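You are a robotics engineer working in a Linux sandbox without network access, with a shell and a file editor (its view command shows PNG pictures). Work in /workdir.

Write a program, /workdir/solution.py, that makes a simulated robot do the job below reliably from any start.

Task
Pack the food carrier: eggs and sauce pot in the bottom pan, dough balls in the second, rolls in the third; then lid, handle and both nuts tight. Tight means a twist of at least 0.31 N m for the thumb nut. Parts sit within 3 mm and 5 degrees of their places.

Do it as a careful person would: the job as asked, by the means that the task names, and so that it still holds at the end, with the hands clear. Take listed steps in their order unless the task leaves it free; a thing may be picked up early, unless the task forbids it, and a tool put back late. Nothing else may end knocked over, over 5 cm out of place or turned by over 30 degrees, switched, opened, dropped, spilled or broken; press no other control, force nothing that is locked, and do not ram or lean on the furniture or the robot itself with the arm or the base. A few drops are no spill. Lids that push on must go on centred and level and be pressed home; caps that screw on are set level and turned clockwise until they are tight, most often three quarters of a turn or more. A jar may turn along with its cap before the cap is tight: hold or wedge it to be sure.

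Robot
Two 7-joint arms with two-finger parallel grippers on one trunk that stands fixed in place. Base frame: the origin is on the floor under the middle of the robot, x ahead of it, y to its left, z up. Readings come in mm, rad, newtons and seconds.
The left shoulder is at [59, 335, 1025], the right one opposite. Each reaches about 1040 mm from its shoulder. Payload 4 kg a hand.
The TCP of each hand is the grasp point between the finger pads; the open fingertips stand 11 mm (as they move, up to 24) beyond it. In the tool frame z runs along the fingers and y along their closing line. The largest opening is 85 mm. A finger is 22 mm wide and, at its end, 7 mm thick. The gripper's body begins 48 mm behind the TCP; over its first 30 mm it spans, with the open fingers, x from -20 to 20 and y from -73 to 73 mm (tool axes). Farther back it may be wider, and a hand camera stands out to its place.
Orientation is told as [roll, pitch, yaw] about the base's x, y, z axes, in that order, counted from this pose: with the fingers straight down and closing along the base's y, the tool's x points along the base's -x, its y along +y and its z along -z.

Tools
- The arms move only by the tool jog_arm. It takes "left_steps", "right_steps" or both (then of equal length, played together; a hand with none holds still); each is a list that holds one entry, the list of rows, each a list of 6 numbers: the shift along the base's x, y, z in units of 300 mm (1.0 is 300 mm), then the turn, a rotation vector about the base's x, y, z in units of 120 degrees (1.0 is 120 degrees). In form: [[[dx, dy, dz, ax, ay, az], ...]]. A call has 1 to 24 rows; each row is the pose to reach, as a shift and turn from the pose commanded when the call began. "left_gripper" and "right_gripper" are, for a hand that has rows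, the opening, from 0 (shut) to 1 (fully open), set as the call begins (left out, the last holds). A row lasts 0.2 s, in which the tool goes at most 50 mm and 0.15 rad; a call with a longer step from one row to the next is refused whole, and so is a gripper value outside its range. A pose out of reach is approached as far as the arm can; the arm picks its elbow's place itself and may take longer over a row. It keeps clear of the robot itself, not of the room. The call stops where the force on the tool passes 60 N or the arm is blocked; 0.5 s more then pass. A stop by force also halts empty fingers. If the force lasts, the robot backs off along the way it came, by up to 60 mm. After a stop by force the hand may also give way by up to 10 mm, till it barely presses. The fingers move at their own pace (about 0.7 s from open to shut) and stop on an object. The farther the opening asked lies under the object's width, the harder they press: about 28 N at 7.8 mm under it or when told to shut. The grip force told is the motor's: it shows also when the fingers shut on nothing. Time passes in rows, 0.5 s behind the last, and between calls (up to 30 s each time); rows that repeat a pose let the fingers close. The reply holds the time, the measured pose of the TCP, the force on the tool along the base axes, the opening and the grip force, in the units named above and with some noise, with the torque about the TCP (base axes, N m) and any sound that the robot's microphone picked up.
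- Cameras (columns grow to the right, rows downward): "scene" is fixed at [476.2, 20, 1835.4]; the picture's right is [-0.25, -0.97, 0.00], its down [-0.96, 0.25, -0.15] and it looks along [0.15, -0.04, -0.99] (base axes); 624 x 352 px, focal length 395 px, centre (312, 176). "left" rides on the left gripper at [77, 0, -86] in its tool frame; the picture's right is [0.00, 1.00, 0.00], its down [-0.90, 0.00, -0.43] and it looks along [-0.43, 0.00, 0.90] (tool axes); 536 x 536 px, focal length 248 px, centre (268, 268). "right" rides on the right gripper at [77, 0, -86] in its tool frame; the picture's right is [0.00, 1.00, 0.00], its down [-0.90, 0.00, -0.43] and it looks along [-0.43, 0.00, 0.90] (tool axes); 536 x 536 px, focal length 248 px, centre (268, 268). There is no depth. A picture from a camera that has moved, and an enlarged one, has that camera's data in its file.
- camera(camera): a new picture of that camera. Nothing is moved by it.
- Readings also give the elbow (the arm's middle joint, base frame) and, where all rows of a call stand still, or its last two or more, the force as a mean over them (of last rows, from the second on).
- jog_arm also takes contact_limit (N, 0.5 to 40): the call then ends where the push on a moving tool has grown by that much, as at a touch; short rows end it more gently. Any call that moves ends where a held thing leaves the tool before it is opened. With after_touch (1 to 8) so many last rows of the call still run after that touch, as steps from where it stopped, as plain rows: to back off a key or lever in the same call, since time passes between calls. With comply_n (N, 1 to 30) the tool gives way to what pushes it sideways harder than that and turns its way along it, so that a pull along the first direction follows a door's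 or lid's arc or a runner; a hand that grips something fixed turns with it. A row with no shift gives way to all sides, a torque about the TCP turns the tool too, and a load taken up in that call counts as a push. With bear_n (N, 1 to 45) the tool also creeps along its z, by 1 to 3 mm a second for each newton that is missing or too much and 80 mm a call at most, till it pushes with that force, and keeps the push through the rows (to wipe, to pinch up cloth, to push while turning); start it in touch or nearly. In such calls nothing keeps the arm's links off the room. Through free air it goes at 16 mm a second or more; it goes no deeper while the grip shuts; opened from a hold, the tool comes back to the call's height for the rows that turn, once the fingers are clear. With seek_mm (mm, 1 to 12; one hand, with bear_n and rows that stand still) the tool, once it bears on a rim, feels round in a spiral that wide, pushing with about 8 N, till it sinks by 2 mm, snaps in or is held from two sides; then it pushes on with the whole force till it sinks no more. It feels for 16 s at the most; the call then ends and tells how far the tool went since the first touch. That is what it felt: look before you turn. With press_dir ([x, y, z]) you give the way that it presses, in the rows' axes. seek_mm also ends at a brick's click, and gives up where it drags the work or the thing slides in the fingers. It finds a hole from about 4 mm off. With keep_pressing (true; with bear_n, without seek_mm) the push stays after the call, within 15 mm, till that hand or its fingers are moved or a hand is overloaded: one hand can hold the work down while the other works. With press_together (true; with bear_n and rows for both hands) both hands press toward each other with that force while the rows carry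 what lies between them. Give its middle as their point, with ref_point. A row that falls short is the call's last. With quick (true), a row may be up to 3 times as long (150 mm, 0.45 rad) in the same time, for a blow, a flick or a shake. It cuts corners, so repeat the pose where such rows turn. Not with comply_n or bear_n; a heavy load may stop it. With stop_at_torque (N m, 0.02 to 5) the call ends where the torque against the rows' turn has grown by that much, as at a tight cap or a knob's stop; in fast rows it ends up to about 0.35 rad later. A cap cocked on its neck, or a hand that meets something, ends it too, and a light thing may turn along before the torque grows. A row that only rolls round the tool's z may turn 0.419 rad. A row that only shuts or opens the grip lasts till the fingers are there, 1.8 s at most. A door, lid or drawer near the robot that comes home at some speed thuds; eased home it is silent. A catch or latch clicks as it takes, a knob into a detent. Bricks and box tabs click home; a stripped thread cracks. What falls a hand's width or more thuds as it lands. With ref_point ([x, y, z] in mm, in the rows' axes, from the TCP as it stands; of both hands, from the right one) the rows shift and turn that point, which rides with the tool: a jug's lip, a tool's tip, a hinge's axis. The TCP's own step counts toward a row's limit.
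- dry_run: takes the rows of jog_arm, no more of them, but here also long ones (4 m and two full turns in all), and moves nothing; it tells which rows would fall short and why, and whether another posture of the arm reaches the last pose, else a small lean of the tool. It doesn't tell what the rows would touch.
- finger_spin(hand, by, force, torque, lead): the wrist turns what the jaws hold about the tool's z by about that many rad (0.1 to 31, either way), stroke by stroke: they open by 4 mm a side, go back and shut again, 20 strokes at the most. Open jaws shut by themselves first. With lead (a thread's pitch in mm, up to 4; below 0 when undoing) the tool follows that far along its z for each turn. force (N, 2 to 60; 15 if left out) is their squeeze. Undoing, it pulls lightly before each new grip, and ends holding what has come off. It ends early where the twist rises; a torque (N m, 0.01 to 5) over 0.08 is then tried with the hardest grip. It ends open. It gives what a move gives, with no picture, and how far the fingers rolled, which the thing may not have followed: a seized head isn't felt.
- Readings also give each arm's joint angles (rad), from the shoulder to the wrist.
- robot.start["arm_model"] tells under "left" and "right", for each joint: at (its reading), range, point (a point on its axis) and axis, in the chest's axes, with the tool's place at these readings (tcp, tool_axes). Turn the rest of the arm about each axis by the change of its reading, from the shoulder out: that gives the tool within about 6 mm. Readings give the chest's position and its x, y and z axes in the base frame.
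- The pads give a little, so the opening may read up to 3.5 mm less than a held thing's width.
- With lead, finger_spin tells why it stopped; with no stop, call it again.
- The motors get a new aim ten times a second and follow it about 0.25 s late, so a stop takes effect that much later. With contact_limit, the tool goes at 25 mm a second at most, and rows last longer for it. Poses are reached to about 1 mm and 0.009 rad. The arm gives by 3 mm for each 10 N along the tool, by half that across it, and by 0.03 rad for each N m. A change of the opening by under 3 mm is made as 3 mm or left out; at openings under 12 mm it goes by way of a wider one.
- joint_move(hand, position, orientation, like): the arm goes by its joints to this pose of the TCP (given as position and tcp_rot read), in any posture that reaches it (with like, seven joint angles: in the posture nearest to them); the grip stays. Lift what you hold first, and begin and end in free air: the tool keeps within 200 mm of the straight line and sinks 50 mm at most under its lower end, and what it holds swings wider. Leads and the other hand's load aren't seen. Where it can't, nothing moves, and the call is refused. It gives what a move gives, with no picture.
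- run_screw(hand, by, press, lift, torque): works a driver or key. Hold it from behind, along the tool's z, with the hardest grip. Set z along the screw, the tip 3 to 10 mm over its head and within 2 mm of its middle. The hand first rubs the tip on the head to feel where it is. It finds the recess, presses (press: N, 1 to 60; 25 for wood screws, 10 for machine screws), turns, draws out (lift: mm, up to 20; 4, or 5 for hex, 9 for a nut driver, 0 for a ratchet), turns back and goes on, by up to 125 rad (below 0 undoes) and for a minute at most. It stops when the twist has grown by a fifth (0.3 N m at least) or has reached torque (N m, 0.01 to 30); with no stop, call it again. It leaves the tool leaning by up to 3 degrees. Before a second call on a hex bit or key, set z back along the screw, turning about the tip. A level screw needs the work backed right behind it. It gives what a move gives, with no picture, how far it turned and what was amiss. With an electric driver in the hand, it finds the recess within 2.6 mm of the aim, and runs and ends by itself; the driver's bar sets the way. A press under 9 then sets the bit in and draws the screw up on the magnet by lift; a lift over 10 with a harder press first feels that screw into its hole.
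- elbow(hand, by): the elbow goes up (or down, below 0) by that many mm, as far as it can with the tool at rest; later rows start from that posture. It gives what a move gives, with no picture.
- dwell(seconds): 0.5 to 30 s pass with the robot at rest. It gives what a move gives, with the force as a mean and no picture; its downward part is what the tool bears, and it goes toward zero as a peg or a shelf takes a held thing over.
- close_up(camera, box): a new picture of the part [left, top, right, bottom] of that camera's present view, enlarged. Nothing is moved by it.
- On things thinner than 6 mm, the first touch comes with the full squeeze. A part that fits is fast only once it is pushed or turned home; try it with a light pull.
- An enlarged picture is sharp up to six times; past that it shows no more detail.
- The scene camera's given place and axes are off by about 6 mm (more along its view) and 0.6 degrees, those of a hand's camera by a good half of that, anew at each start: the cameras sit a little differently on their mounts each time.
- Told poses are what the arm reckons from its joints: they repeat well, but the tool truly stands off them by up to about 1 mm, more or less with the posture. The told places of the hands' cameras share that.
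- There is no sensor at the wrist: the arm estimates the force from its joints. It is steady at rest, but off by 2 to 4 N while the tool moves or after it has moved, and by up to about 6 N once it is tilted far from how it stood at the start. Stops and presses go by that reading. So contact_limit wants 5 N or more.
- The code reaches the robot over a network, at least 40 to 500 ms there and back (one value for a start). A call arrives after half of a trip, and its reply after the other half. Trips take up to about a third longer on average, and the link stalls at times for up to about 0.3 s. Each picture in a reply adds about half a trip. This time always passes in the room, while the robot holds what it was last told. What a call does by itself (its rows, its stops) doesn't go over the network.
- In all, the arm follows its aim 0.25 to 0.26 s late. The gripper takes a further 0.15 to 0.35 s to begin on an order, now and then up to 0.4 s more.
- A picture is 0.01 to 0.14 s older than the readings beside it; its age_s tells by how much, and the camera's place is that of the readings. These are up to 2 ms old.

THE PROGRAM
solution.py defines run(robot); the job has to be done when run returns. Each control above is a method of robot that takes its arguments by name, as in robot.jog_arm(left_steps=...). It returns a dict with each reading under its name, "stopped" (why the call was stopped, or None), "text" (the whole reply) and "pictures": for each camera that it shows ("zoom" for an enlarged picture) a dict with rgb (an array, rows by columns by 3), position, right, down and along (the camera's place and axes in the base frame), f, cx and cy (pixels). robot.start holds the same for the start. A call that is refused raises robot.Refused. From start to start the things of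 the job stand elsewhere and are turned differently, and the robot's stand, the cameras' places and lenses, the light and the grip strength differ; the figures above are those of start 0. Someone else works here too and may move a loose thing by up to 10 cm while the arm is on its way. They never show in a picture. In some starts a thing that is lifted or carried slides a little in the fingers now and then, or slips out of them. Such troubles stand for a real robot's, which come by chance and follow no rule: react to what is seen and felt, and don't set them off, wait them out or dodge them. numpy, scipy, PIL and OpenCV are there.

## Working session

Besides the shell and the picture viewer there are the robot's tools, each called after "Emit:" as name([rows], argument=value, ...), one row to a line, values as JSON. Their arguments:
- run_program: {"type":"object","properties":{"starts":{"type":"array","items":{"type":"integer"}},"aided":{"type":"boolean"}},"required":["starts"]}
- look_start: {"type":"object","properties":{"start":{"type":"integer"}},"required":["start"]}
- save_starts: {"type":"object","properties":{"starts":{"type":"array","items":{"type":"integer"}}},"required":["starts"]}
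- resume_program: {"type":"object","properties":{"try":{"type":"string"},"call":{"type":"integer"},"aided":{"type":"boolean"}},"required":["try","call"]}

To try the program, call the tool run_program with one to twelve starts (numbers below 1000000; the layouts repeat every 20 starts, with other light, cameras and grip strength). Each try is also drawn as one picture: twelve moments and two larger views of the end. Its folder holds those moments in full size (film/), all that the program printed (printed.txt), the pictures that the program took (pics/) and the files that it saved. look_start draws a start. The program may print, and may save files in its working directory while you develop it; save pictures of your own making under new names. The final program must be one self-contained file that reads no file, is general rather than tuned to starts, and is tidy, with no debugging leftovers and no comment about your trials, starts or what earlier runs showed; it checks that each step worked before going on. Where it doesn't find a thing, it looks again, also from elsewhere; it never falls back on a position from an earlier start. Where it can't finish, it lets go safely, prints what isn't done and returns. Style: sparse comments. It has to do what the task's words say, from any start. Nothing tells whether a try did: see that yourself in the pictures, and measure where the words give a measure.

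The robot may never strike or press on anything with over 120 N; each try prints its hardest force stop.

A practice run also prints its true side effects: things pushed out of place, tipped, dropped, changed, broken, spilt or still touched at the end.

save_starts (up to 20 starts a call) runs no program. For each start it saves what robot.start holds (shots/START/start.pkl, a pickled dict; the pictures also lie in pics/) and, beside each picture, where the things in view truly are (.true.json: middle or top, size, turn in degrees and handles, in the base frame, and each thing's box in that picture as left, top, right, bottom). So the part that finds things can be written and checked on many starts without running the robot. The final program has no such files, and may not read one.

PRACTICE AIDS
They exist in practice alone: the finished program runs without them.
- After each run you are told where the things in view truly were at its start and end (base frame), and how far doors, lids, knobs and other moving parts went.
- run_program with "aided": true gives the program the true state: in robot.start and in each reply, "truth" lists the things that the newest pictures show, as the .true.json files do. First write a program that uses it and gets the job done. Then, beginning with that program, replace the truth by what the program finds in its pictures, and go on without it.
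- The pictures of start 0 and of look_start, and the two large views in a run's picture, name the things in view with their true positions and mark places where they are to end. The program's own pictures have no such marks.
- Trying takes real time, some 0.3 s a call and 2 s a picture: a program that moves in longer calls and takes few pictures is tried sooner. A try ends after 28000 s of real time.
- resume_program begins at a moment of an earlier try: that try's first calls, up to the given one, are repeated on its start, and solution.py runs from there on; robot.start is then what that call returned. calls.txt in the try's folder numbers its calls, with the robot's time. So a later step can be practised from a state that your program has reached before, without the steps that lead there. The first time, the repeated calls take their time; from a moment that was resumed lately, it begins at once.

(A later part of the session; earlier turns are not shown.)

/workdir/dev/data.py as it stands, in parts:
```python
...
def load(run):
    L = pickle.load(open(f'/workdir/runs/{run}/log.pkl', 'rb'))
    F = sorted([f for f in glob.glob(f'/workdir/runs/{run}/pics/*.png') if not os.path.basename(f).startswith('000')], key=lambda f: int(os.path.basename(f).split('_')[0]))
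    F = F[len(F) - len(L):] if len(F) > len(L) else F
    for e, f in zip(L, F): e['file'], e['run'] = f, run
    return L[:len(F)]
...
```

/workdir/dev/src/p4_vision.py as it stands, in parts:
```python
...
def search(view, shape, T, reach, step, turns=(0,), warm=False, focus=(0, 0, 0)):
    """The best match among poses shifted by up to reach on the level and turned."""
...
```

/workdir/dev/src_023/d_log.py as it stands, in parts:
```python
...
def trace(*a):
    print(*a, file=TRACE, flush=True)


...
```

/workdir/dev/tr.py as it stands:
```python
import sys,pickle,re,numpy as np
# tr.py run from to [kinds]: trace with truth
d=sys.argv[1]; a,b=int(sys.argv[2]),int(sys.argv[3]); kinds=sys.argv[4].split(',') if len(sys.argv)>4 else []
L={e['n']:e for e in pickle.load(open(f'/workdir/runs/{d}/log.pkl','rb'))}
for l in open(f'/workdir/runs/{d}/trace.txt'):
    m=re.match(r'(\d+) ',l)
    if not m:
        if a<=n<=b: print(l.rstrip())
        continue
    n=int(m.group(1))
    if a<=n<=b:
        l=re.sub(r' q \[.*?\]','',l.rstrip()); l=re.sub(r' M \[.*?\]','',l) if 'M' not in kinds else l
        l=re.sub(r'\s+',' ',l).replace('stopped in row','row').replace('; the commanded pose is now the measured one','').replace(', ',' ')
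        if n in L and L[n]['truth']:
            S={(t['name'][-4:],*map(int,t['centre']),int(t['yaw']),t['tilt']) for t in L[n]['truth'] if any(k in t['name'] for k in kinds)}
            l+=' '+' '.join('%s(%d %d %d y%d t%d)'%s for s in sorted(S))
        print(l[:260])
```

Emit:
run_program(starts=[1,6,9,27,33,48,54,70], aided=true)

```text
start 1: the program ran to its end; ended at 1386 s after 884 calls; force stops 0; side effects: none; picture: runs/025_start1/film.png
truly, at the start (base frame, mm): stacking pan middle [629.0, 305.0, 757.0], turned -90.0 degrees; stacking pan middle [799.0, 305.0, 757.0], turned -90.0 degrees; boiled egg middle [594.0, -113.0, 748.0], turned -88.0 degrees; boiled egg middle [594.0, -198.0, 748.0], turned -88.0 degrees; sauce pot middle [594.0, -280.0, 747.0], turned -90.0 degrees; dough ball middle [678.0, -107.0, 745.0], turned -84.0 degrees; dough ball middle [678.0, -182.0, 745.0], turned -84.0 degrees; dough ball middle [678.0, -257.0, 745.0], turned -84.0 degrees; knotted roll middle [674.0, -345.0, 748.0], turned -90.0 degrees; knotted roll middle [764.0, -345.0, 748.0], turned -90.0 degrees; carrier lid middle [804.0, -175.0, 742.0], turned -90.0 degrees; carrier handle middle [744.0, 450.0, 763.0], turned 0.0 degrees; thumb nut middle [614.0, 140.0, 736.0], turned -90.0 degrees; thumb nut middle [614.0, 75.0, 736.0], turned -90.0 degrees; carrier parts board middle [714.0, 40.0, 725.0], turned -90.0 degrees; bottom pan middle [789.0, 40.0, 839.0], turned -90.0 degrees
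truly, at the end (base frame, mm): stacking pan middle [794.0, 38.0, 871.0], turned -90.0 degrees; stacking pan middle [793.0, 38.0, 818.0], turned -90.0 degrees; carrier lid middle [795.0, 39.0, 908.0], turned -77.0 degrees; carrier handle middle [794.0, 38.0, 937.0], turned -90.0 degrees; thumb nut middle [793.0, 121.0, 937.0], turned -86.0 degrees; thumb nut middle [792.0, -45.0, 937.0], turned -110.0 degrees; carrier parts board middle [715.0, 40.0, 725.0], turned -90.0 degrees; bottom pan middle [793.0, 38.0, 839.0], turned -90.0 degrees
rolls: the roll did not go into the pan [call 233]; trying again
twists left [0.06, -0.19, 0.03, -0.23] turned 3.0
twists right [0.25, 0.17, 0.13, 0.21] turned 3.1
The carrier is packed.
calls 884 time 1386.0 cpu 56

start 6: the program ran to its end; ended at 1384 s after 833 calls; force stops 0; side effects: none; picture: runs/025_start6/film.png
truly, at the start (base frame, mm): stacking pan middle [629.0, 305.0, 757.0], turned -90.0 degrees; stacking pan middle [799.0, 305.0, 757.0], turned -90.0 degrees; boiled egg middle [594.0, -113.0, 748.0], turned -88.0 degrees; boiled egg middle [594.0, -198.0, 748.0], turned -88.0 degrees; sauce pot middle [594.0, -280.0, 747.0], turned -90.0 degrees; dough ball middle [678.0, -107.0, 745.0], turned -84.0 degrees; dough ball middle [678.0, -182.0, 745.0], turned -84.0 degrees; dough ball middle [678.0, -257.0, 745.0], turned -84.0 degrees; knotted roll middle [674.0, -345.0, 748.0], turned -90.0 degrees; knotted roll middle [764.0, -345.0, 748.0], turned -90.0 degrees; carrier lid middle [804.0, -175.0, 742.0], turned -90.0 degrees; carrier handle middle [744.0, 450.0, 763.0], turned 0.0 degrees; thumb nut middle [614.0, 140.0, 736.0], turned -90.0 degrees; thumb nut middle [614.0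, 75.0, 736.0], turned -90.0 degrees; carrier parts board middle [714.0, 40.0, 725.0], turned -90.0 degrees
truly, at the end (base frame, mm): stacking pan middle [792.0, 39.0, 871.0], turned -89.0 degrees; stacking pan middle [791.0, 39.0, 818.0], turned -89.0 degrees; carrier lid middle [792.0, 40.0, 908.0], turned -74.0 degrees; carrier handle middle [791.0, 40.0, 937.0], turned -89.0 degrees; thumb nut middle [790.0, 122.0, 937.0], turned -79.0 degrees; thumb nut middle [792.0, -44.0, 937.0], turned 160.0 degrees; carrier parts board middle [714.0, 40.0, 725.0], turned -90.0 degrees; bottom pan middle [791.0, 39.0, 839.0], turned -89.0 degrees
twists left [0.31, 0.1, 0.01, -0.17] turned 1.6
twists right [0.15, 0.53, 0.35, 0.2] turned 5.1
The carrier is packed.
calls 833 time 1383.9 cpu 50

start 9: the program ran to its end; ended at 489 s after 271 calls; force stops 0; side effects: none; picture: runs/025_start9/film.png
truly, at the start (base frame, mm): stacking pan middle [629.0, 305.0, 757.0], turned -90.0 degrees; stacking pan middle [799.0, 305.0, 757.0], turned -90.0 degrees; boiled egg middle [594.0, -113.0, 748.0], turned -88.0 degrees; boiled egg middle [594.0, -198.0, 748.0], turned -88.0 degrees; sauce pot middle [594.0, -280.0, 747.0], turned -90.0 degrees; dough ball middle [678.0, -107.0, 745.0], turned -84.0 degrees; dough ball middle [678.0, -182.0, 745.0], turned -84.0 degrees; dough ball middle [678.0, -257.0, 745.0], turned -84.0 degrees; knotted roll middle [674.0, -345.0, 748.0], turned -90.0 degrees; knotted roll middle [764.0, -345.0, 748.0], turned -90.0 degrees; carrier lid middle [804.0, -175.0, 742.0], turned -90.0 degrees; carrier handle middle [744.0, 450.0, 763.0], turned 0.0 degrees; thumb nut middle [614.0, 140.0, 736.0], turned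 -90.0 degrees; thumb nut middle [614.0, 75.0, 736.0], turned -90.0 degrees
truly, at the end (base frame, mm): stacking pan middle [790.0, 39.0, 871.0], turned -90.0 degrees; stacking pan middle [789.0, 39.0, 818.0], turned -90.0 degrees; knotted roll middle [824.0, 51.0, 866.0], turned -71.0 degrees; knotted roll middle [767.0, 38.0, 866.0], turned -82.0 degrees; carrier lid middle [804.0, -175.0, 742.0], turned -90.0 degrees; carrier handle middle [744.0, 450.0, 763.0], turned 0.0 degrees; thumb nut middle [614.0, 140.0, 736.0], turned -90.0 degrees; thumb nut middle [614.0, 75.0, 736.0], turned -90.0 degrees; carrier parts board middle [714.0, 40.0, 725.0], turned -90.0 degrees; bottom pan middle [789.0, 40.0, 839.0], turned -90.0 degrees
lid: the rod tips are not to be seen [call 237]; trying again
lid: the rod tips are not to be seen [call 247]; trying again
lid: the rod tips are not to be seen [call 257]; trying again
Stopped: the rod tips are not to be seen [call 267]
Not done: lid, handle, nuts
calls 271 time 488.3 cpu 31

start 27: the program ran to its end; ended at 1234 s after 794 calls; force stops 0; side effects: none; picture: runs/025_start27/film.png
truly, at the start (base frame, mm): stacking pan middle [629.0, 305.0, 757.0], turned -90.0 degrees; stacking pan middle [799.0, 305.0, 757.0], turned -90.0 degrees; boiled egg middle [594.0, -113.0, 748.0], turned -88.0 degrees; boiled egg middle [594.0, -198.0, 748.0], turned -88.0 degrees; sauce pot middle [594.0, -280.0, 747.0], turned -90.0 degrees; dough ball middle [678.0, -107.0, 745.0], turned -84.0 degrees; dough ball middle [678.0, -182.0, 745.0], turned -84.0 degrees; dough ball middle [678.0, -257.0, 745.0], turned -84.0 degrees; knotted roll middle [674.0, -345.0, 748.0], turned -90.0 degrees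; knotted roll middle [764.0, -345.0, 748.0], turned -90.0 degrees; carrier lid middle [804.0, -175.0, 742.0], turned -90.0 degrees; carrier handle middle [744.0, 450.0, 763.0], turned 0.0 degrees; thumb nut middle [614.0, 140.0, 736.0], turned -90.0 degrees; thumb nut middle [614.0, 75.0, 736.0], turned -90.0 degrees; carrier parts board middle [714.0, 40.0, 725.0], turned -90.0 degrees; bottom pan middle [789.0, 40.0, 839.0], turned -90.0 degrees
truly, at the end (base frame, mm): stacking pan middle [796.0, 38.0, 872.0], turned -88.0 degrees; stacking pan middle [794.0, 38.0, 818.0], turned -88.0 degrees; dough ball middle [767.0, 22.0, 808.0], turned -69.0 degrees; carrier lid middle [796.0, 39.0, 909.0], turned -72.0 degrees; carrier handle middle [794.0, 37.0, 939.0], turned -88.0 degrees; thumb nut middle [791.0, 121.0, 938.0], turned -73.0 degrees; thumb nut middle [798.0, -45.0, 938.0], turned -113.0 degrees; carrier parts board middle [715.0, 40.0, 725.0], turned -90.0 degrees; bottom pan middle [795.0, 38.0, 839.0], turned -88.0 degrees
twists left [0.1, 0.2, 0.12, -0.12] turned 1.6
twists right [0.19, 0.32, 0.22, 0.21] turned -1.8
The carrier is packed.
calls 794 time 1233.7 cpu 50

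start 33: the program ran to its end; ended at 379 s after 240 calls; force stops 0; side effects: carrier roll is still touched; picture: runs/025_start33/film.png
truly, at the start (base frame, mm): stacking pan middle [629.0, 305.0, 757.0], turned -90.0 degrees; stacking pan middle [799.0, 305.0, 757.0], turned -90.0 degrees; boiled egg middle [594.0, -113.0, 748.0], turned -88.0 degrees; boiled egg middle [594.0, -198.0, 748.0], turned -88.0 degrees; sauce pot middle [594.0, -280.0, 747.0], turned -90.0 degrees; dough ball middle [678.0, -107.0, 745.0], turned -84.0 degrees; dough ball middle [678.0, -182.0, 745.0], turned -84.0 degrees; dough ball middle [678.0, -257.0, 745.0], turned -84.0 degrees; knotted roll middle [674.0, -345.0, 748.0], turned -90.0 degrees; knotted roll middle [764.0, -345.0, 748.0], turned -90.0 degrees; carrier lid middle [804.0, -175.0, 742.0], turned -90.0 degrees; carrier handle middle [744.0, 450.0, 763.0], turned 0.0 degrees; thumb nut middle [614.0, 140.0, 736.0], turned -90.0 degrees; thumb nut middle [614.0, 75.0, 736.0], turned -90.0 degrees; carrier parts board middle [714.0, 40.0, 725.0], turned -90.0 degrees; bottom pan middle [789.0, 40.0, 839.0], turned -90.0 degrees
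truly, at the end (base frame, mm): stacking pan middle [790.0, 40.0, 871.0], turned -90.0 degrees; stacking pan middle [789.0, 39.0, 818.0], turned -90.0 degrees; knotted roll middle [830.0, 59.0, 911.0], turned -61.0 degrees; knotted roll middle [771.0, 37.0, 866.0], turned -82.0 degrees; carrier lid middle [804.0, -175.0, 742.0], turned -90.0 degrees; carrier handle middle [744.0, 450.0, 763.0], turned 0.0 degrees; thumb nut middle [614.0, 140.0, 736.0], turned -90.0 degrees; thumb nut middle [614.0, 75.0, 736.0], turned -90.0 degrees; bottom pan middle [789.0, 40.0, 839.0], turned -90.0 degrees; carrier parts board middle [714.0, 40.0, 725.0], turned -90.0 degrees; food carrier leaflet middle [1016.0, 112.0, 853.0], turned -98.0 degrees
rolls: the roll did not go into the pan [call 236]; trying again
Stopped: no clear way for the right hand [call 238]
Stopped: no clear way for the right hand [call 240]
Not done: rolls, lid, handle, nuts
calls 240 time 379.1 cpu 30

start 48: the program ran to its end; ended at 1599 s after 914 calls; force stops 0; side effects: none; picture: runs/025_start48/film.png
truly, at the start (base frame, mm): stacking pan middle [629.0, 305.0, 757.0], turned -90.0 degrees; stacking pan middle [799.0, 305.0, 757.0], turned -90.0 degrees; boiled egg middle [594.0, -113.0, 748.0], turned -88.0 degrees; boiled egg middle [594.0, -198.0, 748.0], turned -88.0 degrees; sauce pot middle [594.0, -280.0, 747.0], turned -90.0 degrees; dough ball middle [678.0, -107.0, 745.0], turned -84.0 degrees; dough ball middle [678.0, -182.0, 745.0], turned -84.0 degrees; dough ball middle [678.0, -257.0, 745.0], turned -84.0 degrees; knotted roll middle [674.0, -345.0, 748.0], turned -90.0 degrees; knotted roll middle [764.0, -345.0, 748.0], turned -90.0 degrees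; carrier lid middle [804.0, -175.0, 742.0], turned -90.0 degrees; carrier handle middle [744.0, 450.0, 763.0], turned 0.0 degrees; thumb nut middle [614.0, 140.0, 736.0], turned -90.0 degrees; thumb nut middle [614.0, 75.0, 736.0], turned -90.0 degrees; carrier parts board middle [714.0, 40.0, 725.0], turned -90.0 degrees; bottom pan middle [789.0, 40.0, 839.0], turned -90.0 degrees
truly, at the end (base frame, mm): stacking pan middle [794.0, 38.0, 871.0], turned -90.0 degrees; stacking pan middle [794.0, 38.0, 818.0], turned -91.0 degrees; carrier lid middle [794.0, 38.0, 908.0], turned -76.0 degrees; carrier handle middle [794.0, 38.0, 937.0], turned -91.0 degrees; thumb nut middle [794.0, 122.0, 937.0], turned -88.0 degrees; thumb nut middle [793.0, -44.0, 937.0], turned -119.0 degrees; carrier parts board middle [715.0, 40.0, 725.0], turned -90.0 degrees; bottom pan middle [794.0, 39.0, 839.0], turned -90.0 degrees
second pan: the pan slipped out [call 74]; trying again
dough balls: the ball slipped out [call 181]; trying again
twists left [-0.13, -0.22, 0.04, -0.15] turned 3.7
twists right [0.19, 0.37, 0.29, 0.26] turned 0.5
The carrier is packed.
calls 914 time 1599.0 cpu 59

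start 54: the program ran to its end; ended at 1292 s after 808 calls; force stops 0; side effects: none; picture: runs/025_start54/film.png
truly, at the start (base frame, mm): stacking pan middle [629.0, 305.0, 757.0], turned -90.0 degrees; stacking pan middle [799.0, 305.0, 757.0], turned -90.0 degrees; boiled egg middle [594.0, -113.0, 748.0], turned -88.0 degrees; boiled egg middle [594.0, -198.0, 748.0], turned -88.0 degrees; sauce pot middle [594.0, -280.0, 747.0], turned -90.0 degrees; dough ball middle [678.0, -107.0, 745.0], turned -84.0 degrees; dough ball middle [678.0, -182.0, 745.0], turned -84.0 degrees; dough ball middle [678.0, -257.0, 745.0], turned -84.0 degrees; knotted roll middle [674.0, -345.0, 748.0], turned -90.0 degrees; knotted roll middle [764.0, -345.0, 748.0], turned -90.0 degrees; carrier lid middle [804.0, -175.0, 742.0], turned -90.0 degrees; carrier handle middle [744.0, 450.0, 763.0], turned 0.0 degrees; thumb nut middle [614.0, 140.0, 736.0], turned -90.0 degrees; thumb nut middle [614.0, 75.0, 736.0], turned -90.0 degrees
truly, at the end (base frame, mm): stacking pan middle [794.0, 38.0, 871.0], turned -90.0 degrees; stacking pan middle [794.0, 37.0, 818.0], turned -90.0 degrees; carrier lid middle [795.0, 38.0, 908.0], turned -75.0 degrees; carrier handle middle [793.0, 38.0, 937.0], turned -90.0 degrees; thumb nut middle [794.0, 121.0, 937.0], turned -94.0 degrees; thumb nut middle [793.0, -45.0, 937.0], turned -119.0 degrees; carrier parts board middle [715.0, 40.0, 725.0], turned -90.0 degrees; bottom pan middle [794.0, 38.0, 839.0], turned -90.0 degrees
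twists left [-0.01, 0.09, -0.06, -0.28] turned 3.3
twists right [0.25, 0.3, 0.3, 0.16] turned -0.1
The carrier is packed.
calls 808 time 1292.2 cpu 51

start 70: the program ran to its end; ended at 652 s after 381 calls; force stops 0; side effects: none; picture: runs/025_start70/film.png
truly, at the start (base frame, mm): stacking pan middle [629.0, 305.0, 757.0], turned -90.0 degrees; stacking pan middle [799.0, 305.0, 757.0], turned -90.0 degrees; boiled egg middle [594.0, -113.0, 748.0], turned -88.0 degrees; boiled egg middle [594.0, -198.0, 748.0], turned -88.0 degrees; sauce pot middle [594.0, -280.0, 747.0], turned -90.0 degrees; dough ball middle [678.0, -107.0, 745.0], turned -84.0 degrees; dough ball middle [678.0, -182.0, 745.0], turned -84.0 degrees; dough ball middle [678.0, -257.0, 745.0], turned -84.0 degrees; knotted roll middle [674.0, -345.0, 748.0], turned -90.0 degrees; knotted roll middle [764.0, -345.0, 748.0], turned -90.0 degrees; carrier lid middle [804.0, -175.0, 742.0], turned -90.0 degrees; carrier handle middle [744.0, 450.0, 763.0], turned 0.0 degrees; thumb nut middle [614.0, 140.0, 736.0], turned -90.0 degrees; thumb nut middle [614.0, 75.0, 736.0], turned -90.0 degrees; carrier parts board middle [714.0, 40.0, 725.0], turned -90.0 degrees; bottom pan middle [789.0, 40.0, 839.0], turned -90.0 degrees
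truly, at the end (base frame, mm): stacking pan middle [790.0, 40.0, 871.0], turned -90.0 degrees; stacking pan middle [789.0, 40.0, 818.0], turned -90.0 degrees; carrier lid middle [790.0, 41.0, 908.0], turned -74.0 degrees; carrier handle middle [832.0, 311.0, 741.0], turned -43.0 degrees; thumb nut middle [614.0, 140.0, 736.0], turned -90.0 degrees; thumb nut middle [614.0, 75.0, 736.0], turned -90.0 degrees; carrier parts board middle [714.0, 40.0, 725.0], turned -90.0 degrees; bottom pan middle [789.0, 40.0, 839.0], turned -90.0 degrees
handle: the handle slipped out [call 274]; trying again
handle: no handle to be seen [call 316]; trying again
handle: no handle to be seen [call 358]; trying again
Stopped: the handle is gone [call 377]
Not done: handle, nuts
calls 381 time 652.1 cpu 56
```

```bash
cd /workdir; for s in 1 6 54; do echo s$s; grep ^TW runs/025_start$s/trace.txt | sed -E 's/ +/ /g' | cut -c4-170; done
```

```text
s1
left closed axis 0.08 Mz 0.07 sd 0.04 long [np.float64(0.33), np.float64(0.09)] Mxy 0.27 0.24 F [-0.9 -0.3 2. ] yaw -133.55 gap 29.9
left turned3 axis 0.17 Mz 0.16 sd 0.06 long [np.float64(0.08), np.float64(-0.03)] Mxy 0.07 0.53 F [ 0.1 -1.3 2. ] yaw -136.82 gap 29.9
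left open axis 0.11 Mz 0.09 sd 0.01 long [np.float64(0.1), np.float64(0.07)] Mxy 0.16 0.31 F [-1.5 -1.6 2.5] yaw -136.56 gap 38.0
left closed axis -0.13 Mz -0.16 sd 0.06 long [np.float64(0.09), np.float64(-0.12)] Mxy 0.13 0.27 F [-4.4 -0.1 2.7] yaw -133.55 gap 29.9
left turned6 axis -0.28 Mz -0.29 sd 0.05 long [np.float64(-0.21), np.float64(-0.33)] Mxy 0.05 0.18 F [-1.4 0.2 2. ] yaw -139.65 gap 29.7
left open axis -0.09 Mz -0.09 sd 0.01 long [np.float64(-0.08), np.float64(-0.09)] Mxy -0.09 0.26 F [-0.4 0.2 1.5] yaw -139.65 gap 38.0
left closed axis 0.08 Mz 0.06 sd 0.13 long [np.float64(-0.19), np.float64(-0.08)] Mxy 0.14 0.08 F [-1.8 -1.8 1.6] yaw -133.66 gap 29.9
left turned10 axis -0.08 Mz -0.09 sd 0.13 long [np.float64(-0.24), np.float64(-0.07)] Mxy 0.25 0.10 F [-0.8 -1.6 1.1] yaw -143.84 gap 29.2
left open axis -0.11 Mz -0.11 sd 0.01 long [np.float64(-0.11), np.float64(-0.12)] Mxy 0.20 0.20 F [-0.1 -0.9 2. ] yaw -143.84 gap 38.4
left closed axis -0.08 Mz -0.10 sd 0.08 long [np.float64(0.03), np.float64(-0.11)] Mxy 0.10 0.01 F [-1.8 -1.2 0.8] yaw -133.23 gap 29.9
left turned18 axis -0.29 Mz -0.30 sd 0.13 long [np.float64(-0.42), np.float64(-0.01)] Mxy 0.33 0.16 F [-0.5 -0.7 2.8] yaw -151.49 gap 28.1
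left open axis -0.06 Mz -0.06 sd 0.01 long [np.float64(-0.05), np.float64(-0.06)] Mxy 0.05 0.21 F [-0.1 -0.6 1.3] yaw -151.43 gap 38.0
right closed axis -0.20 Mz -0.22 sd 0.06 long [np.float64(-0.14), np.float64(-0.21)] Mxy 0.36 0.02 F [ 0.7 -3.1 1.7] yaw -38.06 gap 27.6
right turned3 axis 0.06 Mz 0.03 sd 0.09 long [np.float64(0.05), np.float64(-0.1)] Mxy 0.21 -0.07 F [ 3. -2.4 0.9] yaw -40.89 gap 28.1
right open axis -0.19 Mz -0.20 sd 0.00 long [np.float64(-0.19), np.float64(-0.19)] Mxy 0.21 0.05 F [-0.4 -1.9 1.6] yaw -40.89 gap 38.0
right closed axis -0.29 Mz -0.29 sd 0.03 long [np.float64(-0.28), np.float64(-0.28)] Mxy 0.07 0.05 F [-1.6 -1.2 0.6] yaw -37.88 gap 28.1
right turned6 axis 0.12 Mz 0.10 sd 0.05 long [np.float64(-0.11), np.float64(-0.08)] Mxy 0.15 0.26 F [-0.7 -4.2 0.4] yaw -43.58 gap 28.1
right open axis -0.04 Mz -0.06 sd 0.01 long [np.float64(-0.05), np.float64(-0.07)] Mxy -0.00 0.32 F [ 1.1 -1.1 2.1] yaw -44.07 gap 38.0
right closed axis -0.26 Mz -0.26 sd 0.02 long [np.float64(-0.28), np.float64(-0.26)] Mxy 0.08 0.17 F [-1.2 -0.5 1.9] yaw -37.86 gap 28.3
right turned10 axis -0.00 Mz -0.02 sd 0.06 long [np.float64(0.01), np.float64(-0.08)] Mxy 0.19 -0.06 F [ 0.7 -2. 1.2] yaw -47.17 gap 28.3
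right open axis -0.13 Mz -0.15 sd 0.01 long [np.float64(-0.16), np.float64(-0.15)] Mxy 0.25 0.08 F [ 0.4 -2.6 0.9] yaw -47.68 gap 37.5
right closed axis -0.51 Mz -0.52 sd 0.02 long [np.float64(-0.55), np.float64(-0.51)] Mxy -0.04 0.06 F [ 0.8 -1. 0.6] yaw -38.08 gap 28.3
right turned18 axis 0.07 Mz 0.04 sd 0.06 long [np.float64(0.06), np.float64(-0.24)] Mxy 0.11 0.32 F [ 3.1 -2.5 -0.3] yaw -55.70 gap 29.7
right open axis -0.14 Mz -0.16 sd 0.01 long [np.float64(-0.16), np.float64(-0.16)] Mxy 0.17 0.48 F [ 1.5 -1.8 -0.3] yaw -55.76 gap 38.9
s6
left closed axis -0.19 Mz -0.16 sd 0.12 long [np.float64(-0.33), np.float64(-0.11)] Mxy 0.20 0.58 F [1.3 2.7 1. ] yaw -124.87 gap 30.1
left turned3 axis 0.08 Mz 0.11 sd 0.04 long [np.float64(-0.28), np.float64(0.01)] Mxy 0.27 0.42 F [2.4 1.8 0.5] yaw -127.85 gap 30.1
left open axis -0.23 Mz -0.22 sd 0.01 long [np.float64(-0.23), np.float64(-0.22)] Mxy -0.01 0.29 F [ 1.2 -0. 0.3] yaw -128.05 gap 38.0
left closed axis -0.28 Mz -0.28 sd 0.16 long [np.float64(-0.16), np.float64(-0.17)] Mxy -0.04 0.29 F [ 0.6 -0.2 0.6] yaw -125.36 gap 30.1
left turned6 axis -0.15 Mz -0.16 sd 0.08 long [np.float64(-0.42), np.float64(-0.45)] Mxy 0.10 0.14 F [ 0.4 -2.4 0.3] yaw -131.49 gap 29.5
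left open axis -0.25 Mz -0.24 sd 0.01 long [np.float64(-0.25), np.float64(-0.25)] Mxy 0.03 0.19 F [ 0.8 0.3 -0.1] yaw -131.49 gap 38.0
left closed axis -0.34 Mz -0.34 sd 0.11 long [np.float64(-0.32), np.float64(-0.21)] Mxy 0.27 0.11 F [ 0.5 -0.6 0.7] yaw -124.98 gap 30.1
left turned10 axis -0.47 Mz -0.47 sd 0.09 long [np.float64(-0.56), np.float64(-0.44)] Mxy -0.05 0.28 F [ 1. -1.6 0.8] yaw -135.13 gap 29.5
left open axis -0.48 Mz -0.46 sd 0.01 long [np.float64(-0.45), np.float64(-0.45)] Mxy -0.01 0.38 F [2.1 1.2 0.6] yaw -135.13 gap 38.3
left closed axis -0.36 Mz -0.34 sd 0.11 long [np.float64(-0.51), np.float64(-0.6)] Mxy -0.03 0.60 F [1.9 1.2 0.3] yaw -124.58 gap 30.1
left turned18 axis -0.26 Mz -0.28 sd 0.05 long [np.float64(-0.28), np.float64(-0.32)] Mxy 0.08 0.22 F [-1.8 -0.7 2.2] yaw -143.26 gap 28.4
left open axis -0.10 Mz -0.09 sd 0.01 long [np.float64(-0.1), np.float64(-0.08)] Mxy 0.05 0.20 F [0.1 0.5 2.1] yaw -142.75 gap 38.3
right closed axis -0.29 Mz -0.28 sd 0.07 long [np.float64(-0.1), np.float64(-0.29)] Mxy -0.14 -0.24 F [-1. 0.3 -1.3] yaw -40.00 gap 28.4
right turned3 axis -0.09 Mz -0.08 sd 0.08 long [np.float64(-0.14), np.float64(-0.14)] Mxy -0.22 -0.17 F [-0.8 0.6 -0. ] yaw -42.87 gap 27.5
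right open axis -0.24 Mz -0.23 sd 0.01 long [np.float64(-0.2), np.float64(-0.23)] Mxy -0.27 -0.26 F [-2.2 0. -0.9] yaw -42.87 gap 38.0
right closed axis -0.32 Mz -0.29 sd 0.04 long [np.float64(-0.4), np.float64(-0.32)] Mxy -0.04 -0.20 F [-2.2 1.9 -2.7] yaw -40.35 gap 28.1
right turned6 axis 0.30 Mz 0.31 sd 0.15 long [np.float64(0.02), np.float64(0.42)] Mxy -0.18 -0.47 F [-0.8 0.8 -1.7] yaw -45.36 gap 28.1
right open axis -0.23 Mz -0.22 sd 0.00 long [np.float64(-0.24), np.float64(-0.25)] Mxy -0.06 -0.42 F [-1.5 0.4 -1.8] yaw -45.90 gap 38.3
right closed axis -0.30 Mz -0.27 sd 0.07 long [np.float64(-0.31), np.float64(-0.32)] Mxy 0.02 -0.21 F [-2.6 1.8 -1.6] yaw -40.06 gap 28.1
right turned10 axis 0.20 Mz 0.21 sd 0.15 long [np.float64(0.28), np.float64(0.39)] Mxy 0.23 -0.45 F [-2.3 -0.6 -2.5] yaw -49.11 gap 28.8
right open axis -0.15 Mz -0.14 sd 0.00 long [np.float64(-0.14), np.float64(-0.14)] Mxy 0.26 -0.33 F [-2.2 -0.8 -2.5] yaw -49.57 gap 38.0
right closed axis -0.31 Mz -0.29 sd 0.07 long [np.float64(-0.24), np.float64(-0.29)] Mxy 0.12 -0.14 F [-2.1 0.1 -0.1] yaw -39.95 gap 28.1
right turned18 axis 0.21 Mz 0.22 sd 0.08 long [np.float64(0.15), np.float64(0.13)] Mxy 0.03 -0.09 F [ 0.1 0.4 -0.5] yaw -57.79 gap 29.5
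right open axis 0.02 Mz 0.02 sd 0.01 long [np.float64(0.01), np.float64(0.02)] Mxy -0.01 -0.09 F [-0.2 0. -0.6] yaw -57.79 gap 38.0
s54
left closed axis -0.05 Mz -0.04 sd 0.16 long [np.float64(0.12), np.float64(-0.05)] Mxy -0.33 -0.25 F [-0.4 2.6 -5. ] yaw -140.85 gap 30.0
left turned3 axis -0.08 Mz -0.07 sd 0.21 long [np.float64(0.01), np.float64(-0.07)] Mxy -0.32 -0.23 F [ 0.1 2.3 -5. ] yaw -144.01 gap 30.0
left open axis -0.07 Mz -0.06 sd 0.01 long [np.float64(-0.07), np.float64(-0.07)] Mxy -0.35 -0.17 F [-0.1 2.4 -5.2] yaw -144.01 gap 37.9
left closed axis -0.22 Mz -0.19 sd 0.22 long [np.float64(0.03), np.float64(0.05)] Mxy -0.54 0.06 F [ 0.7 3.3 -4.4] yaw -141.08 gap 30.0
left turned6 axis -0.11 Mz -0.11 sd 0.17 long [np.float64(-0.03), np.float64(-0.1)] Mxy -0.21 -0.09 F [ 0.1 -1.3 -3.7] yaw -147.10 gap 29.5
left open axis -0.20 Mz -0.17 sd 0.00 long [np.float64(-0.16), np.float64(-0.16)] Mxy -0.10 0.24 F [ 2.2 1.5 -3.4] yaw -147.10 gap 38.9
left closed axis -0.20 Mz -0.18 sd 0.19 long [np.float64(-0.11), np.float64(-0.16)] Mxy -0.19 0.27 F [ 2. 1.2 -3.7] yaw -140.91 gap 30.0
left turned10 axis -0.29 Mz -0.28 sd 0.15 long [np.float64(-0.25), np.float64(-0.22)] Mxy -0.14 -0.25 F [ 0.9 1.8 -3.8] yaw -151.05 gap 29.3
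left open axis -0.23 Mz -0.22 sd 0.01 long [np.float64(-0.2), np.float64(-0.19)] Mxy -0.27 -0.08 F [ 0.9 1.9 -3.9] yaw -151.05 gap 38.4
left closed axis -0.04 Mz -0.04 sd 0.19 long [np.float64(0.27), np.float64(-0.24)] Mxy -0.24 -0.28 F [-2. 2.2 -3.9] yaw -141.03 gap 30.0
left turned18 axis -0.26 Mz -0.28 sd 0.10 long [np.float64(-0.45), np.float64(-0.2)] Mxy -0.08 -0.38 F [-3.2 -0.9 -4. ] yaw -159.13 gap 28.1
left open axis 0.03 Mz 0.03 sd 0.01 long [np.float64(0.01), np.float64(0.04)] Mxy -0.07 -0.15 F [-0.1 0.6 -3.9] yaw -159.25 gap 37.9
right closed axis 0.26 Mz 0.27 sd 0.07 long [np.float64(0.4), np.float64(0.57)] Mxy 0.05 -0.10 F [-0.8 0.2 0.1] yaw -43.21 gap 27.6
right turned3 axis 0.44 Mz 0.44 sd 0.19 long [np.float64(0.32), np.float64(0.39)] Mxy 0.19 0.28 F [0.8 0.2 1. ] yaw -46.02 gap 27.6
right open axis 0.20 Mz 0.19 sd 0.00 long [np.float64(0.19), np.float64(0.18)] Mxy 0.10 0.10 F [ 1.1 0.4 -0.5] yaw -46.48 gap 37.9
right closed axis -0.01 Mz -0.02 sd 0.03 long [np.float64(-0.07), np.float64(0.04)] Mxy 0.10 -0.00 F [ 0.9 -0.5 -1.1] yaw -43.41 gap 28.1
right turned6 axis 0.37 Mz 0.36 sd 0.14 long [np.float64(0.22), np.float64(0.28)] Mxy -0.03 0.08 F [ 0.9 -0.9 -0.1] yaw -49.08 gap 28.1
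right open axis 0.07 Mz 0.07 sd 0.01 long [np.float64(0.09), np.float64(0.07)] Mxy 0.10 0.09 F [ 0.8 0.7 -0.7] yaw -49.17 gap 37.9
right closed axis -0.15 Mz -0.15 sd 0.08 long [np.float64(-0.13), np.float64(-0.05)] Mxy 0.06 0.19 F [0.5 0.1 0.6] yaw -43.38 gap 28.3
right turned10 axis 0.34 Mz 0.33 sd 0.13 long [np.float64(0.4), np.float64(0.31)] Mxy -0.20 -0.09 F [3.7 1. 1.2] yaw -52.98 gap 28.1
right open axis 0.04 Mz 0.04 sd 0.00 long [np.float64(0.05), np.float64(0.04)] Mxy -0.09 0.12 F [1.1 1.2 1.3] yaw -53.07 gap 37.9
right closed axis 0.11 Mz 0.10 sd 0.05 long [np.float64(0.2), np.float64(0.09)] Mxy -0.07 0.29 F [ 1.1 -0. 1. ] yaw -43.58 gap 28.8
right turned18 axis 0.20 Mz 0.20 sd 0.09 long [np.float64(0.4), np.float64(0.17)] Mxy 0.42 -0.15 F [ 2.8 1. -0.7] yaw -61.26 gap 29.3
right open axis 0.04 Mz 0.04 sd 0.00 long [np.float64(0.05), np.float64(0.05)] Mxy 0.22 0.01 F [-0.4 0.1 1. ] yaw -61.26 gap 38.4
```

```bash
cd /workdir; cat > tmp/mz.py <<'EOF'
import re,sys,numpy as np
for run in sys.argv[1:]:
    D={'l':[],'r':[]}
    for l in open(f'/workdir/runs/{run}/trace.txt'):
        if '/swing' in l:
            w=l.split(); M=eval(re.search(r' M (\[.*?\])',l).group(1)); g=re.search(r'gap ([\d.]+) ([\d.]+)',l)
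            D[w[3]].append(('|' if 'twist' in l else '')+'%.2f(%s)'%(M[2],g.group(1)))
    print(run,'grip',g.group(2))
    for k in D: print(' ',k,' '.join(D[k][-14:]))
EOF
python3 tmp/mz.py 025_start{1,6,27,48,54} 023_start{1,2,3,4,5}; python3 dev/tr.py 025_start54 560 600 nut,M | cut -c1-250 | head -30
```

```text
025_start1 grip 26.0
  l 0.08(28.1) 0.17(28.1) -0.06(28.1) 0.08(28.1) 0.10(29.9) 0.04(28.8) 0.11(28.3) 0.36(29.9) -0.08(28.8) -0.06(28.8) |0.27(29.9) |0.05(29.7) |0.07(29.7) |-0.10(28.3)
  r -0.05(27.6) -0.08(29.9) 0.09(29.9) -0.20(28.1) -0.10(28.1) 0.04(28.1) 0.24(28.1) 0.23(29.7) 0.28(29.9) 0.20(29.9) |0.23(28.1) |0.18(28.1) |0.16(28.3) |0.16(29.7)
025_start6 grip 29.6
  l -0.18(30.1) -0.24(28.1) -0.41(28.1) -0.36(27.5) -0.38(28.1) -0.34(30.1) -0.33(28.1) -0.06(28.1) -0.21(28.8) -0.26(29.2) |0.12(30.1) |0.04(29.5) |-0.47(29.5) |-0.25(28.4)
  r -0.25(28.1) 0.02(30.1) -0.14(28.1) -0.01(28.1) 0.03(28.1) 0.17(27.5) 0.42(29.2) 0.13(27.5) 0.19(30.1) 0.06(30.1) |0.02(27.5) |0.38(28.1) |0.44(28.8) |0.42(29.5)
025_start27 grip 34.7
  l 0.27(28.1) 0.38(28.1) 0.33(27.5) 0.30(28.1) 0.18(29.9) 0.30(28.1) 0.37(28.7) 0.23(29.6) 0.23(29.3) 0.14(28.7) |0.35(29.9) |0.39(29.6) |0.20(29.6) |-0.01(28.4)
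  r 0.20(27.5) 0.07(28.1) 0.22(29.9) 0.25(27.5) 0.08(27.5) 0.14(29.6) 0.36(27.5) 0.48(29.6) 0.45(29.9) 0.47(29.9) |0.54(27.5) |0.71(28.1) |0.62(28.1) |0.48(29.3)
025_start48 grip 37.6
  l 0.14(27.9) 0.05(27.9) 0.09(30.0) 0.21(27.9) 0.13(27.9) 0.31(29.6) -0.08(28.9) 0.30(29.6) 0.15(28.9) 0.04(29.2) |0.00(30.0) |0.10(29.6) |0.36(29.2) |-0.25(27.9)
  r 0.06(27.9) 0.06(27.9) -0.01(30.0) -0.04(27.9) -0.09(27.9) 0.11(27.9) 0.12(27.9) 0.42(29.6) 0.40(30.0) 0.46(30.0) |0.41(27.6) |0.50(27.9) |0.37(28.3) |0.59(29.2)
025_start54 grip 36.1
  l 0.02(28.3) 0.04(28.3) -0.09(28.8) 0.03(28.8) 0.08(30.0) -0.07(30.0) 0.23(28.8) 0.06(30.0) 0.01(28.8) -0.20(28.8) |0.29(30.0) |0.11(30.0) |-0.40(29.5) |-0.03(28.3)
  r 0.11(28.8) -0.07(28.8) 0.14(30.0) 0.06(30.0) -0.01(28.8) 0.10(28.1) 0.58(28.3) 0.58(29.5) 0.62(30.0) 0.00(30.0) |0.83(27.6) |0.66(28.1) |0.60(28.1) |0.40(29.3)
023_start1 grip 25.5
  l -0.03(28.3) -0.07(28.1) -0.01(28.1) -0.15(27.6) 0.00(28.1) 0.18(29.9) 0.05(28.1) 0.17(28.1) 0.13(29.9) -0.06(28.8) 0.04(28.8) |0.13(29.9) |0.11(29.7) |0.01(28.8)
  r -0.05(28.1) 0.11(27.6) 0.02(28.1) 0.02(29.9) 0.10(28.8) 0.19(28.1) -0.02(28.1) 0.17(27.6) 0.10(29.7) 0.26(29.9) 0.07(29.9) |-0.02(27.6) |-0.12(27.6) |-0.09(27.6)
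023_start2 grip 28.6
  l 0.03(29.9) -0.21(29.9) 0.03(28.1) -0.04(28.1) -0.05(28.1) 0.06(27.5) -0.07(28.1) 0.05(29.9) 0.10(28.1) -0.07(29.3) -0.13(28.7) |0.05(29.9) |-0.15(29.6) |-0.09(28.7)
  r -0.06(28.1) -0.22(28.1) -0.19(28.1) -0.24(28.1) -0.18(29.9) -0.04(28.1) -0.01(28.1) -0.20(28.1) 0.16(28.1) 0.13(29.9) 0.13(29.9) |0.64(28.1) |0.53(28.1) |0.61(28.4)
023_start3 grip 31.4
  l -0.18(30.0) -0.31(28.0) -0.22(28.0) -0.34(28.0) -0.06(27.7) -0.16(27.7) -0.11(30.0) -0.18(28.0) 0.09(28.0) -0.16(28.8) -0.34(28.8) |0.00(30.0) |-0.27(29.7) |-0.28(28.8)
  r 0.15(28.0) 0.00(28.0) 0.19(28.0) 0.24(27.7) 0.28(30.0) 0.22(30.0) 0.32(27.7) 0.21(28.0) 0.47(29.7) 0.52(30.0) 0.41(30.0) |0.69(27.7) |0.75(28.0) |0.43(28.8)
023_start4 grip 30.8
  l -0.02(27.5) -0.21(30.1) -0.07(28.0) -0.27(28.0) -0.15(28.0) -0.21(28.0) -0.25(27.5) -0.14(30.1) 0.13(28.0) -0.14(29.1) -0.34(28.8) |-0.06(30.1) |-0.01(29.1) |-0.38(28.8)
  r 0.14(28.0) -0.03(28.0) 0.11(27.5) -0.07(30.1) 0.10(30.1) 0.04(30.1) -0.01(28.0) 0.13(29.6) 0.35(29.6) 0.16(30.1) 0.03(30.1) |0.18(27.5) |0.39(28.0) |0.25(28.8)
023_start5 grip 39.7
  l 0.06(30.0) -0.02(28.1) 0.18(27.6) -0.07(27.6) 0.11(27.6) 0.08(30.0) 0.08(28.1) 0.46(28.1) 0.27(29.6) 0.18(28.8) 0.06(28.8) |0.12(30.0) |0.35(29.6) |-0.01(28.8)
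  r 0.04(27.6) 0.07(28.1) 0.17(28.1) 0.16(27.6) 0.01(28.1) 0.17(30.0) 0.11(28.1) 0.05(28.1) 0.68(28.1) 0.22(30.0) 0.40(30.0) |0.62(28.1) |0.86(28.1) |0.74(28.8)
560 894.6 jog l tighten/stroke/swing 11 p [790.3 128.7 957.0] [ 0. 30.1 113.4] F [0.7 2.6 -2.6] M [-0.45 0.03 -0.2] gap 28.8 37.2
561 None close_up left tighten/stroke/see_nut/look  nut(794 -45 937 y-118 t0)  nut(794 121 937 y-97 t0)
562 898.6 jog r tighten/stroke/swing 11 p [787.2 -41.7 956.1] [ -0.1 29.9 152.3] F [-1.9 1.2 0.5] M [-0.5 0.18 0.0] gap 30.0 36.8
563 None close_up right tighten/stroke/see_nut/look  nut(794 -45 937 y-119 t0)  nut(794 121 937 y-97 t0)
564 900.0 jog r tighten/stroke/take_nut/set_gap 1 p [786.8 -39.9 956.2] [ -0.3 30.1 151.9] F [-0.7 3.7 0.9] M [-0.4 0.06 -0.04] gap 37.9 0.0
565 902.8 jog r tighten/stroke/take_nut 11 p [787.9 -52.3 956.5] [ -0.1 30. -133.3] F [0.8 -1.0 0.0] M [0.07 0.12 0.18] gap 37.9 0.0
566 904.1 jog r tighten/stroke/take_nut/set_gap 1 p [787.5 -52.1 956.4] [ -0.2 30. -133.5] F [-0.6 -0.4 0.0] M [0.03 -0.16 -0.06] gap 28.8 37.3
567 905.3 jog l tighten/_twist_borne/take_nut/set_gap 1 p [790.7 129.0 956.2] [ 0.3 30.4 113.5] F [-0.2 2.7 -3.6] M [-0.36 -0.14 -0.19] gap 37.9 0.0
568 908.0 jog l tighten/_twist_borne/take_nut 11 p [788.6 127.4 956.4] [ 0.1 29.8 129.1] F [-0.1 2.6 -5.4] M [-0.37 -0.24 -0.08] gap 37.9 0.0
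569 909.4 jog l tighten/_twist_borne/take_nut/set_gap 1 p [788.5 127.5 956.6] [ 0.1 29.9 129.1] F [-0.2 3.0 -4.8] M [-0.46 -0.02 -0.21] gap 30.0 37.3
570 910.5 dwe r tighten/_twist_borne/sample_ 0 p [787.6 -52.1 956.4] [ -0.4 30. -133.7] F [-2.0 -0.5 0.7] M [0.05 -0.01 0.24] gap 28.8 37.2
571 911.5 dwe r tighten/_twist_borne/sample_ 0 p [787.6 -52.1 956.4] [ -0.4 30. -133.7] F [0.8 0.0 0.0] M [0.34 0.55 0.08] gap 28.8 36.6
572 912.6 dwe r tighten/_twist_borne/sample_ 0 p [787.6 -52.1 956.4] [ -0.4 30. -133.7] F [-0.1 0.4 0.1] M [0.17 -0.03 -0.23] gap 28.8 37.1
573 913.7 dwe r tighten/_twist_borne/sample_ 0 p [787.6 -52.1 956.4] [ -0.4 30. -133.8] F [-1.8 -0.5 0.6] M [0.03 -0.06 0.18] gap 28.8 36.9
574 914.7 dwe r tighten/_twist_borne/sample_ 0 p [787.7 -52.1 956.3] [ -0.4 30. -133.8] F [-0.1 -0.5 0.5] M [0.27 0.48 0.21] gap 28.8 37.1
575 915.8 dwe r tighten/_twist_borne/sample_ 0 p [787.7 -52.1 956.3] [ -0.4 30. -133.8] F [1.2 0.2 0.1] M [0.29 0.43 -0.08] gap 28.8 36.8
576 919.3 dwe r tighten/_twist_borne/sample_ 0 p [787.7 -52.1 956.3] [ -0.4 30. -133.8] F [0.2 -0.5 0.3] M [0.28 0.49 0.21] gap 28.8 36.5
577 922.9 dwe r tighten/_twist_borne/sample_ 0 p [787.8 -52.1 956.3] [ -0.4 30. -133.8] F [-0.7 0.0 0.0] M [0.03 -0.16 -0.1] gap 28.8 37.0
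TW left closed axis -0.05 Mz -0.04 sd 0.16 long [np.float64(0.12), np.float64(-0.05)] Mxy -0.33 -0.25 F [-0.4  2.6 -5. ] yaw -140.85 gap 30.0
578 923.9 jog l tighten/_twist_borne/swing 2 p [788.9 127.5 956.4] [ 0.1 29.8 126.6] F [0.2 1.5 -5.2] M [-0.46 -0.03 0.29] gap 30.0 36.5
579 924.9 dwe r tighten/_twist_borne/sample_ 0 p [787.8 -52.1 956.2] [ -0.4 30. -133.8] F [-1.4 -0.6 0.3] M [0.05 -0.05 0.13] gap 28.3 37.0
580 926.0 dwe r tighten/_twist_borne/sample_ 0 p [787.8 -52.1 956.2] [ -0.4 30. -133.8] F [0.1 -0.5 0.2] M [0.26 0.47 0.14] gap 28.3 37.1
581 927.0 dwe r tighten/_twist_borne/sample_ 0 p [787.8 -52.1 956.2] [ -0.4 30. -133.9] F [1.3 0.2 0.0] M [0.32 0.35 -0.18] gap 28.3 36.9
582 928.1 dwe r tighten/_twist_borne/sample_ 0 p [787.8 -52.1 956.2] [ -0.4 30. -133.9] F [-0.3 0.2 0.0] M [0.09 -0.14 -0.19] gap 28.3 36.7
583 929.2 dwe r tighten/_twist_borne/sample_ 0 p [787.8 -52.1 956.2] [ -0.4 30. -133.9] F [0.4 -0.5 0.1] M [0.27 0.47 0.16] gap 28.3 37.4
584 930.2 dwe r tighten/_twist_borne/sample_ 0 p [787.8 -52.1 956.2] [ -0.4 30. -133.9] F [1.6 0.3 0.0] M [0.33 0.34 -0.2] gap 28.3 37.2
585 933.8 dwe r tighten/_twist_borne/sample_ 0 p [787.9 -52.1 956.2] [ -0.4 30. -133.9] F [0.8 -0.3 0.0] M [0.3 0.5 0.11] gap 28.3 36.6
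586 937.4 dwe r tighten/_twist_borne/sample_ 0 p [787.9 -52.1 956.2] [ -0.4 30. -133.9] F [-0.8 -0.4 0.1] M [0.06 -0.11 -0.05] gap 28.3 36.4
TW left turned3 axis -0.08 Mz -0.07 sd 0.21 long [np.float64(0.01), np.float64(-0.07)] Mxy -0.32 -0.23 F [ 0.1  2.3 -5. ] yaw -144.01 gap 30.0
587 938.5 jog l tighten/_twist_borne/set_gap 1 p [788.9 127.5 956.2] [ 0. 29.8 126. ] F [-0.1 2.5 -5.1] M [-0.36 -0.18 -0.07] gap 37.9 0.0
```

```bash
cd /workdir; ls runs/025_start27/film; python3 - <<'EOF'
import pickle
L=pickle.load(open('/workdir/runs/025_start27/log.pkl','rb'))
last={}
for e in L:
    for t in e['truth'] or []:
        if t['name'] in('stacking pan','carrier lid','carrier handle','bottom pan','thumb nut') and abs(t['centre'][1]-40)<100 and t['centre'][0]>760:
            key=(t['name'],t['centre'][2]>845, t['centre'][1]>90 and 'nut' in t['name'])
            v=(t['centre'],t['tilt'],t['yaw'] if 'nut' not in t['name'] else 0)
            if key not in last or abs(last[key][0][2]-v[0][2])>=1 or last[key][1]!=v[1]:
                print(e['n'],e['tag'][:40],t['name'],v,t['foot_top_z']); last[key]=v
EOF
```

```text
00_0s.png
01_50s.png
02_98s.png
03_138s.png
04_197s.png
05_307s.png
06_427s.png
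07_658s.png
08_770s.png
09_901s.png
10_1110s.png
11_1234s.png
5 survey bottom pan ([789.0, 40.0, 839.0], 0, -90.0) [728.0, 949.0]
76 stack_pan/thread_on/line_up/see_load stacking pan ([790.0, 42.0, 960.0], 1, -88.0) [929.0, 991.0]
79 stack_pan/thread_on/line_up/see_load stacking pan ([789.0, 39.0, 952.0], 2, -90.0) [919.0, 985.0]
85 stack_pan/thread_on/line_up/see_load stacking pan ([788.0, 39.0, 953.0], 1, -90.0) [922.0, 984.0]
88 stack_pan/thread_on/see_load stacking pan ([788.0, 39.0, 932.0], 1, -90.0) [902.0, 963.0]
91 stack_pan/thread_on/sink_to/see_load stacking pan ([789.0, 39.0, 819.0], 1, -90.0) [788.0, 851.0]
96 stack_pan/check_seat stacking pan ([789.0, 39.0, 818.0], 0, -90.0) [789.0, 847.0]
169 stack_pan/thread_on/line_up/see_load stacking pan ([792.0, 41.0, 961.0], 1, -89.0) [929.0, 992.0]
170 stack_pan/thread_on/line_up/see_load stacking pan ([792.0, 41.0, 960.0], 1, -89.0) [929.0, 992.0]
175 stack_pan/thread_on/line_up/see_load stacking pan ([789.0, 39.0, 952.0], 0, -90.0) [922.0, 982.0]
178 stack_pan/thread_on/see_load stacking pan ([789.0, 40.0, 932.0], 0, -90.0) [902.0, 961.0]
181 stack_pan/thread_on/sink_to/see_load stacking pan ([790.0, 40.0, 873.0], 1, -90.0) [841.0, 904.0]
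186 stack_pan/check_seat stacking pan ([790.0, 39.0, 872.0], 1, -90.0) [842.0, 902.0]
239 put_lid/line_up/see_load carrier lid ([790.0, 40.0, 931.0], 1, -75.0) [917.0, 946.0]
244 put_lid/line_up/see_load carrier lid ([790.0, 40.0, 919.0], 0, -75.0) [904.0, 934.0]
250 put_lid/line_up/see_load carrier lid ([790.0, 40.0, 918.0], 0, -77.0) [904.0, 932.0]
258 put_lid/sink_to/see_load carrier lid ([790.0, 40.0, 909.0], 1, -75.0) [894.0, 925.0]
277 put_handle/thread_on/line_up/see_load carrier handle ([791.0, 40.0, 980.0], 1, -90.0) [944.0, 1015.0]
278 put_handle/thread_on/line_up/see_load carrier handle ([790.0, 40.0, 979.0], 1, -90.0) [944.0, 1015.0]
283 put_handle/thread_on/line_up/see_load carrier handle ([789.0, 38.0, 970.0], 1, -91.0) [935.0, 1006.0]
285 put_handle/thread_on/line_up/see_load carrier handle ([789.0, 38.0, 971.0], 1, -91.0) [935.0, 1006.0]
291 put_handle/thread_on/line_up/see_load carrier handle ([789.0, 40.0, 972.0], 1, -91.0) [936.0, 1008.0]
294 put_handle/thread_on/see_load carrier handle ([789.0, 40.0, 953.0], 1, -91.0) [916.0, 989.0]
295 put_handle/thread_on/see_load carrier handle ([789.0, 40.0, 952.0], 1, -91.0) [916.0, 989.0]
297 put_handle/thread_on/sink_to/see_load carrier handle ([789.0, 39.0, 939.0], 0, -90.0) [904.0, 974.0]
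302 put_handle/check_seat carrier handle ([788.0, 39.0, 939.0], 1, -90.0) [904.0, 974.0]
316 start_nut/line_up/see_load thumb nut ([790.0, 122.0, 977.0], 0, 0) [969.0, 986.0]
321 start_nut/line_up/see_load thumb nut ([789.0, 123.0, 963.0], 1, 0) [954.0, 971.0]
330 start_nut/line_up/see_load thumb nut ([789.0, 122.0, 963.0], 3, 0) [954.0, 972.0]
336 start_nut/measure_carrier thumb nut ([789.0, 123.0, 942.0], 0, 0) [934.0, 950.0]
348 start_nut/line_up/see_load thumb nut ([788.0, -44.0, 978.0], 1, 0) [970.0, 987.0]
353 start_nut/line_up/see_load thumb nut ([788.0, -45.0, 963.0], 1, 0) [955.0, 971.0]
359 start_nut/line_up/see_load thumb nut ([788.0, -44.0, 963.0], 2, 0) [954.0, 972.0]
370 tighten/reach_for_nut/see_nut thumb nut ([789.0, -43.0, 942.0], 0, 0) [934.0, 950.0]
387 tighten/stroke/see_nut thumb nut ([789.0, 123.0, 941.0], 0, 0) [933.0, 949.0]
389 tighten/stroke/see_nut thumb nut ([789.0, -43.0, 941.0], 0, 0) [933.0, 949.0]
427 tighten/stroke/see_nut thumb nut ([789.0, 123.0, 940.0], 0, 0) [932.0, 948.0]
429 tighten/stroke/see_nut thumb nut ([790.0, -43.0, 940.0], 0, 0) [932.0, 948.0]
457 tighten/stroke/see_nut thumb nut ([790.0, 122.0, 939.0], 0, 0) [931.0, 948.0]
469 tighten/stroke/see_nut thumb nut ([792.0, -44.0, 939.0], 0, 0) [931.0, 947.0]
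507 tighten/stroke/see_nut thumb nut ([790.0, 121.0, 938.0], 0, 0) [930.0, 946.0]
509 tighten/stroke/see_nut thumb nut ([796.0, -45.0, 938.0], 0, 0) [930.0, 946.0]
```

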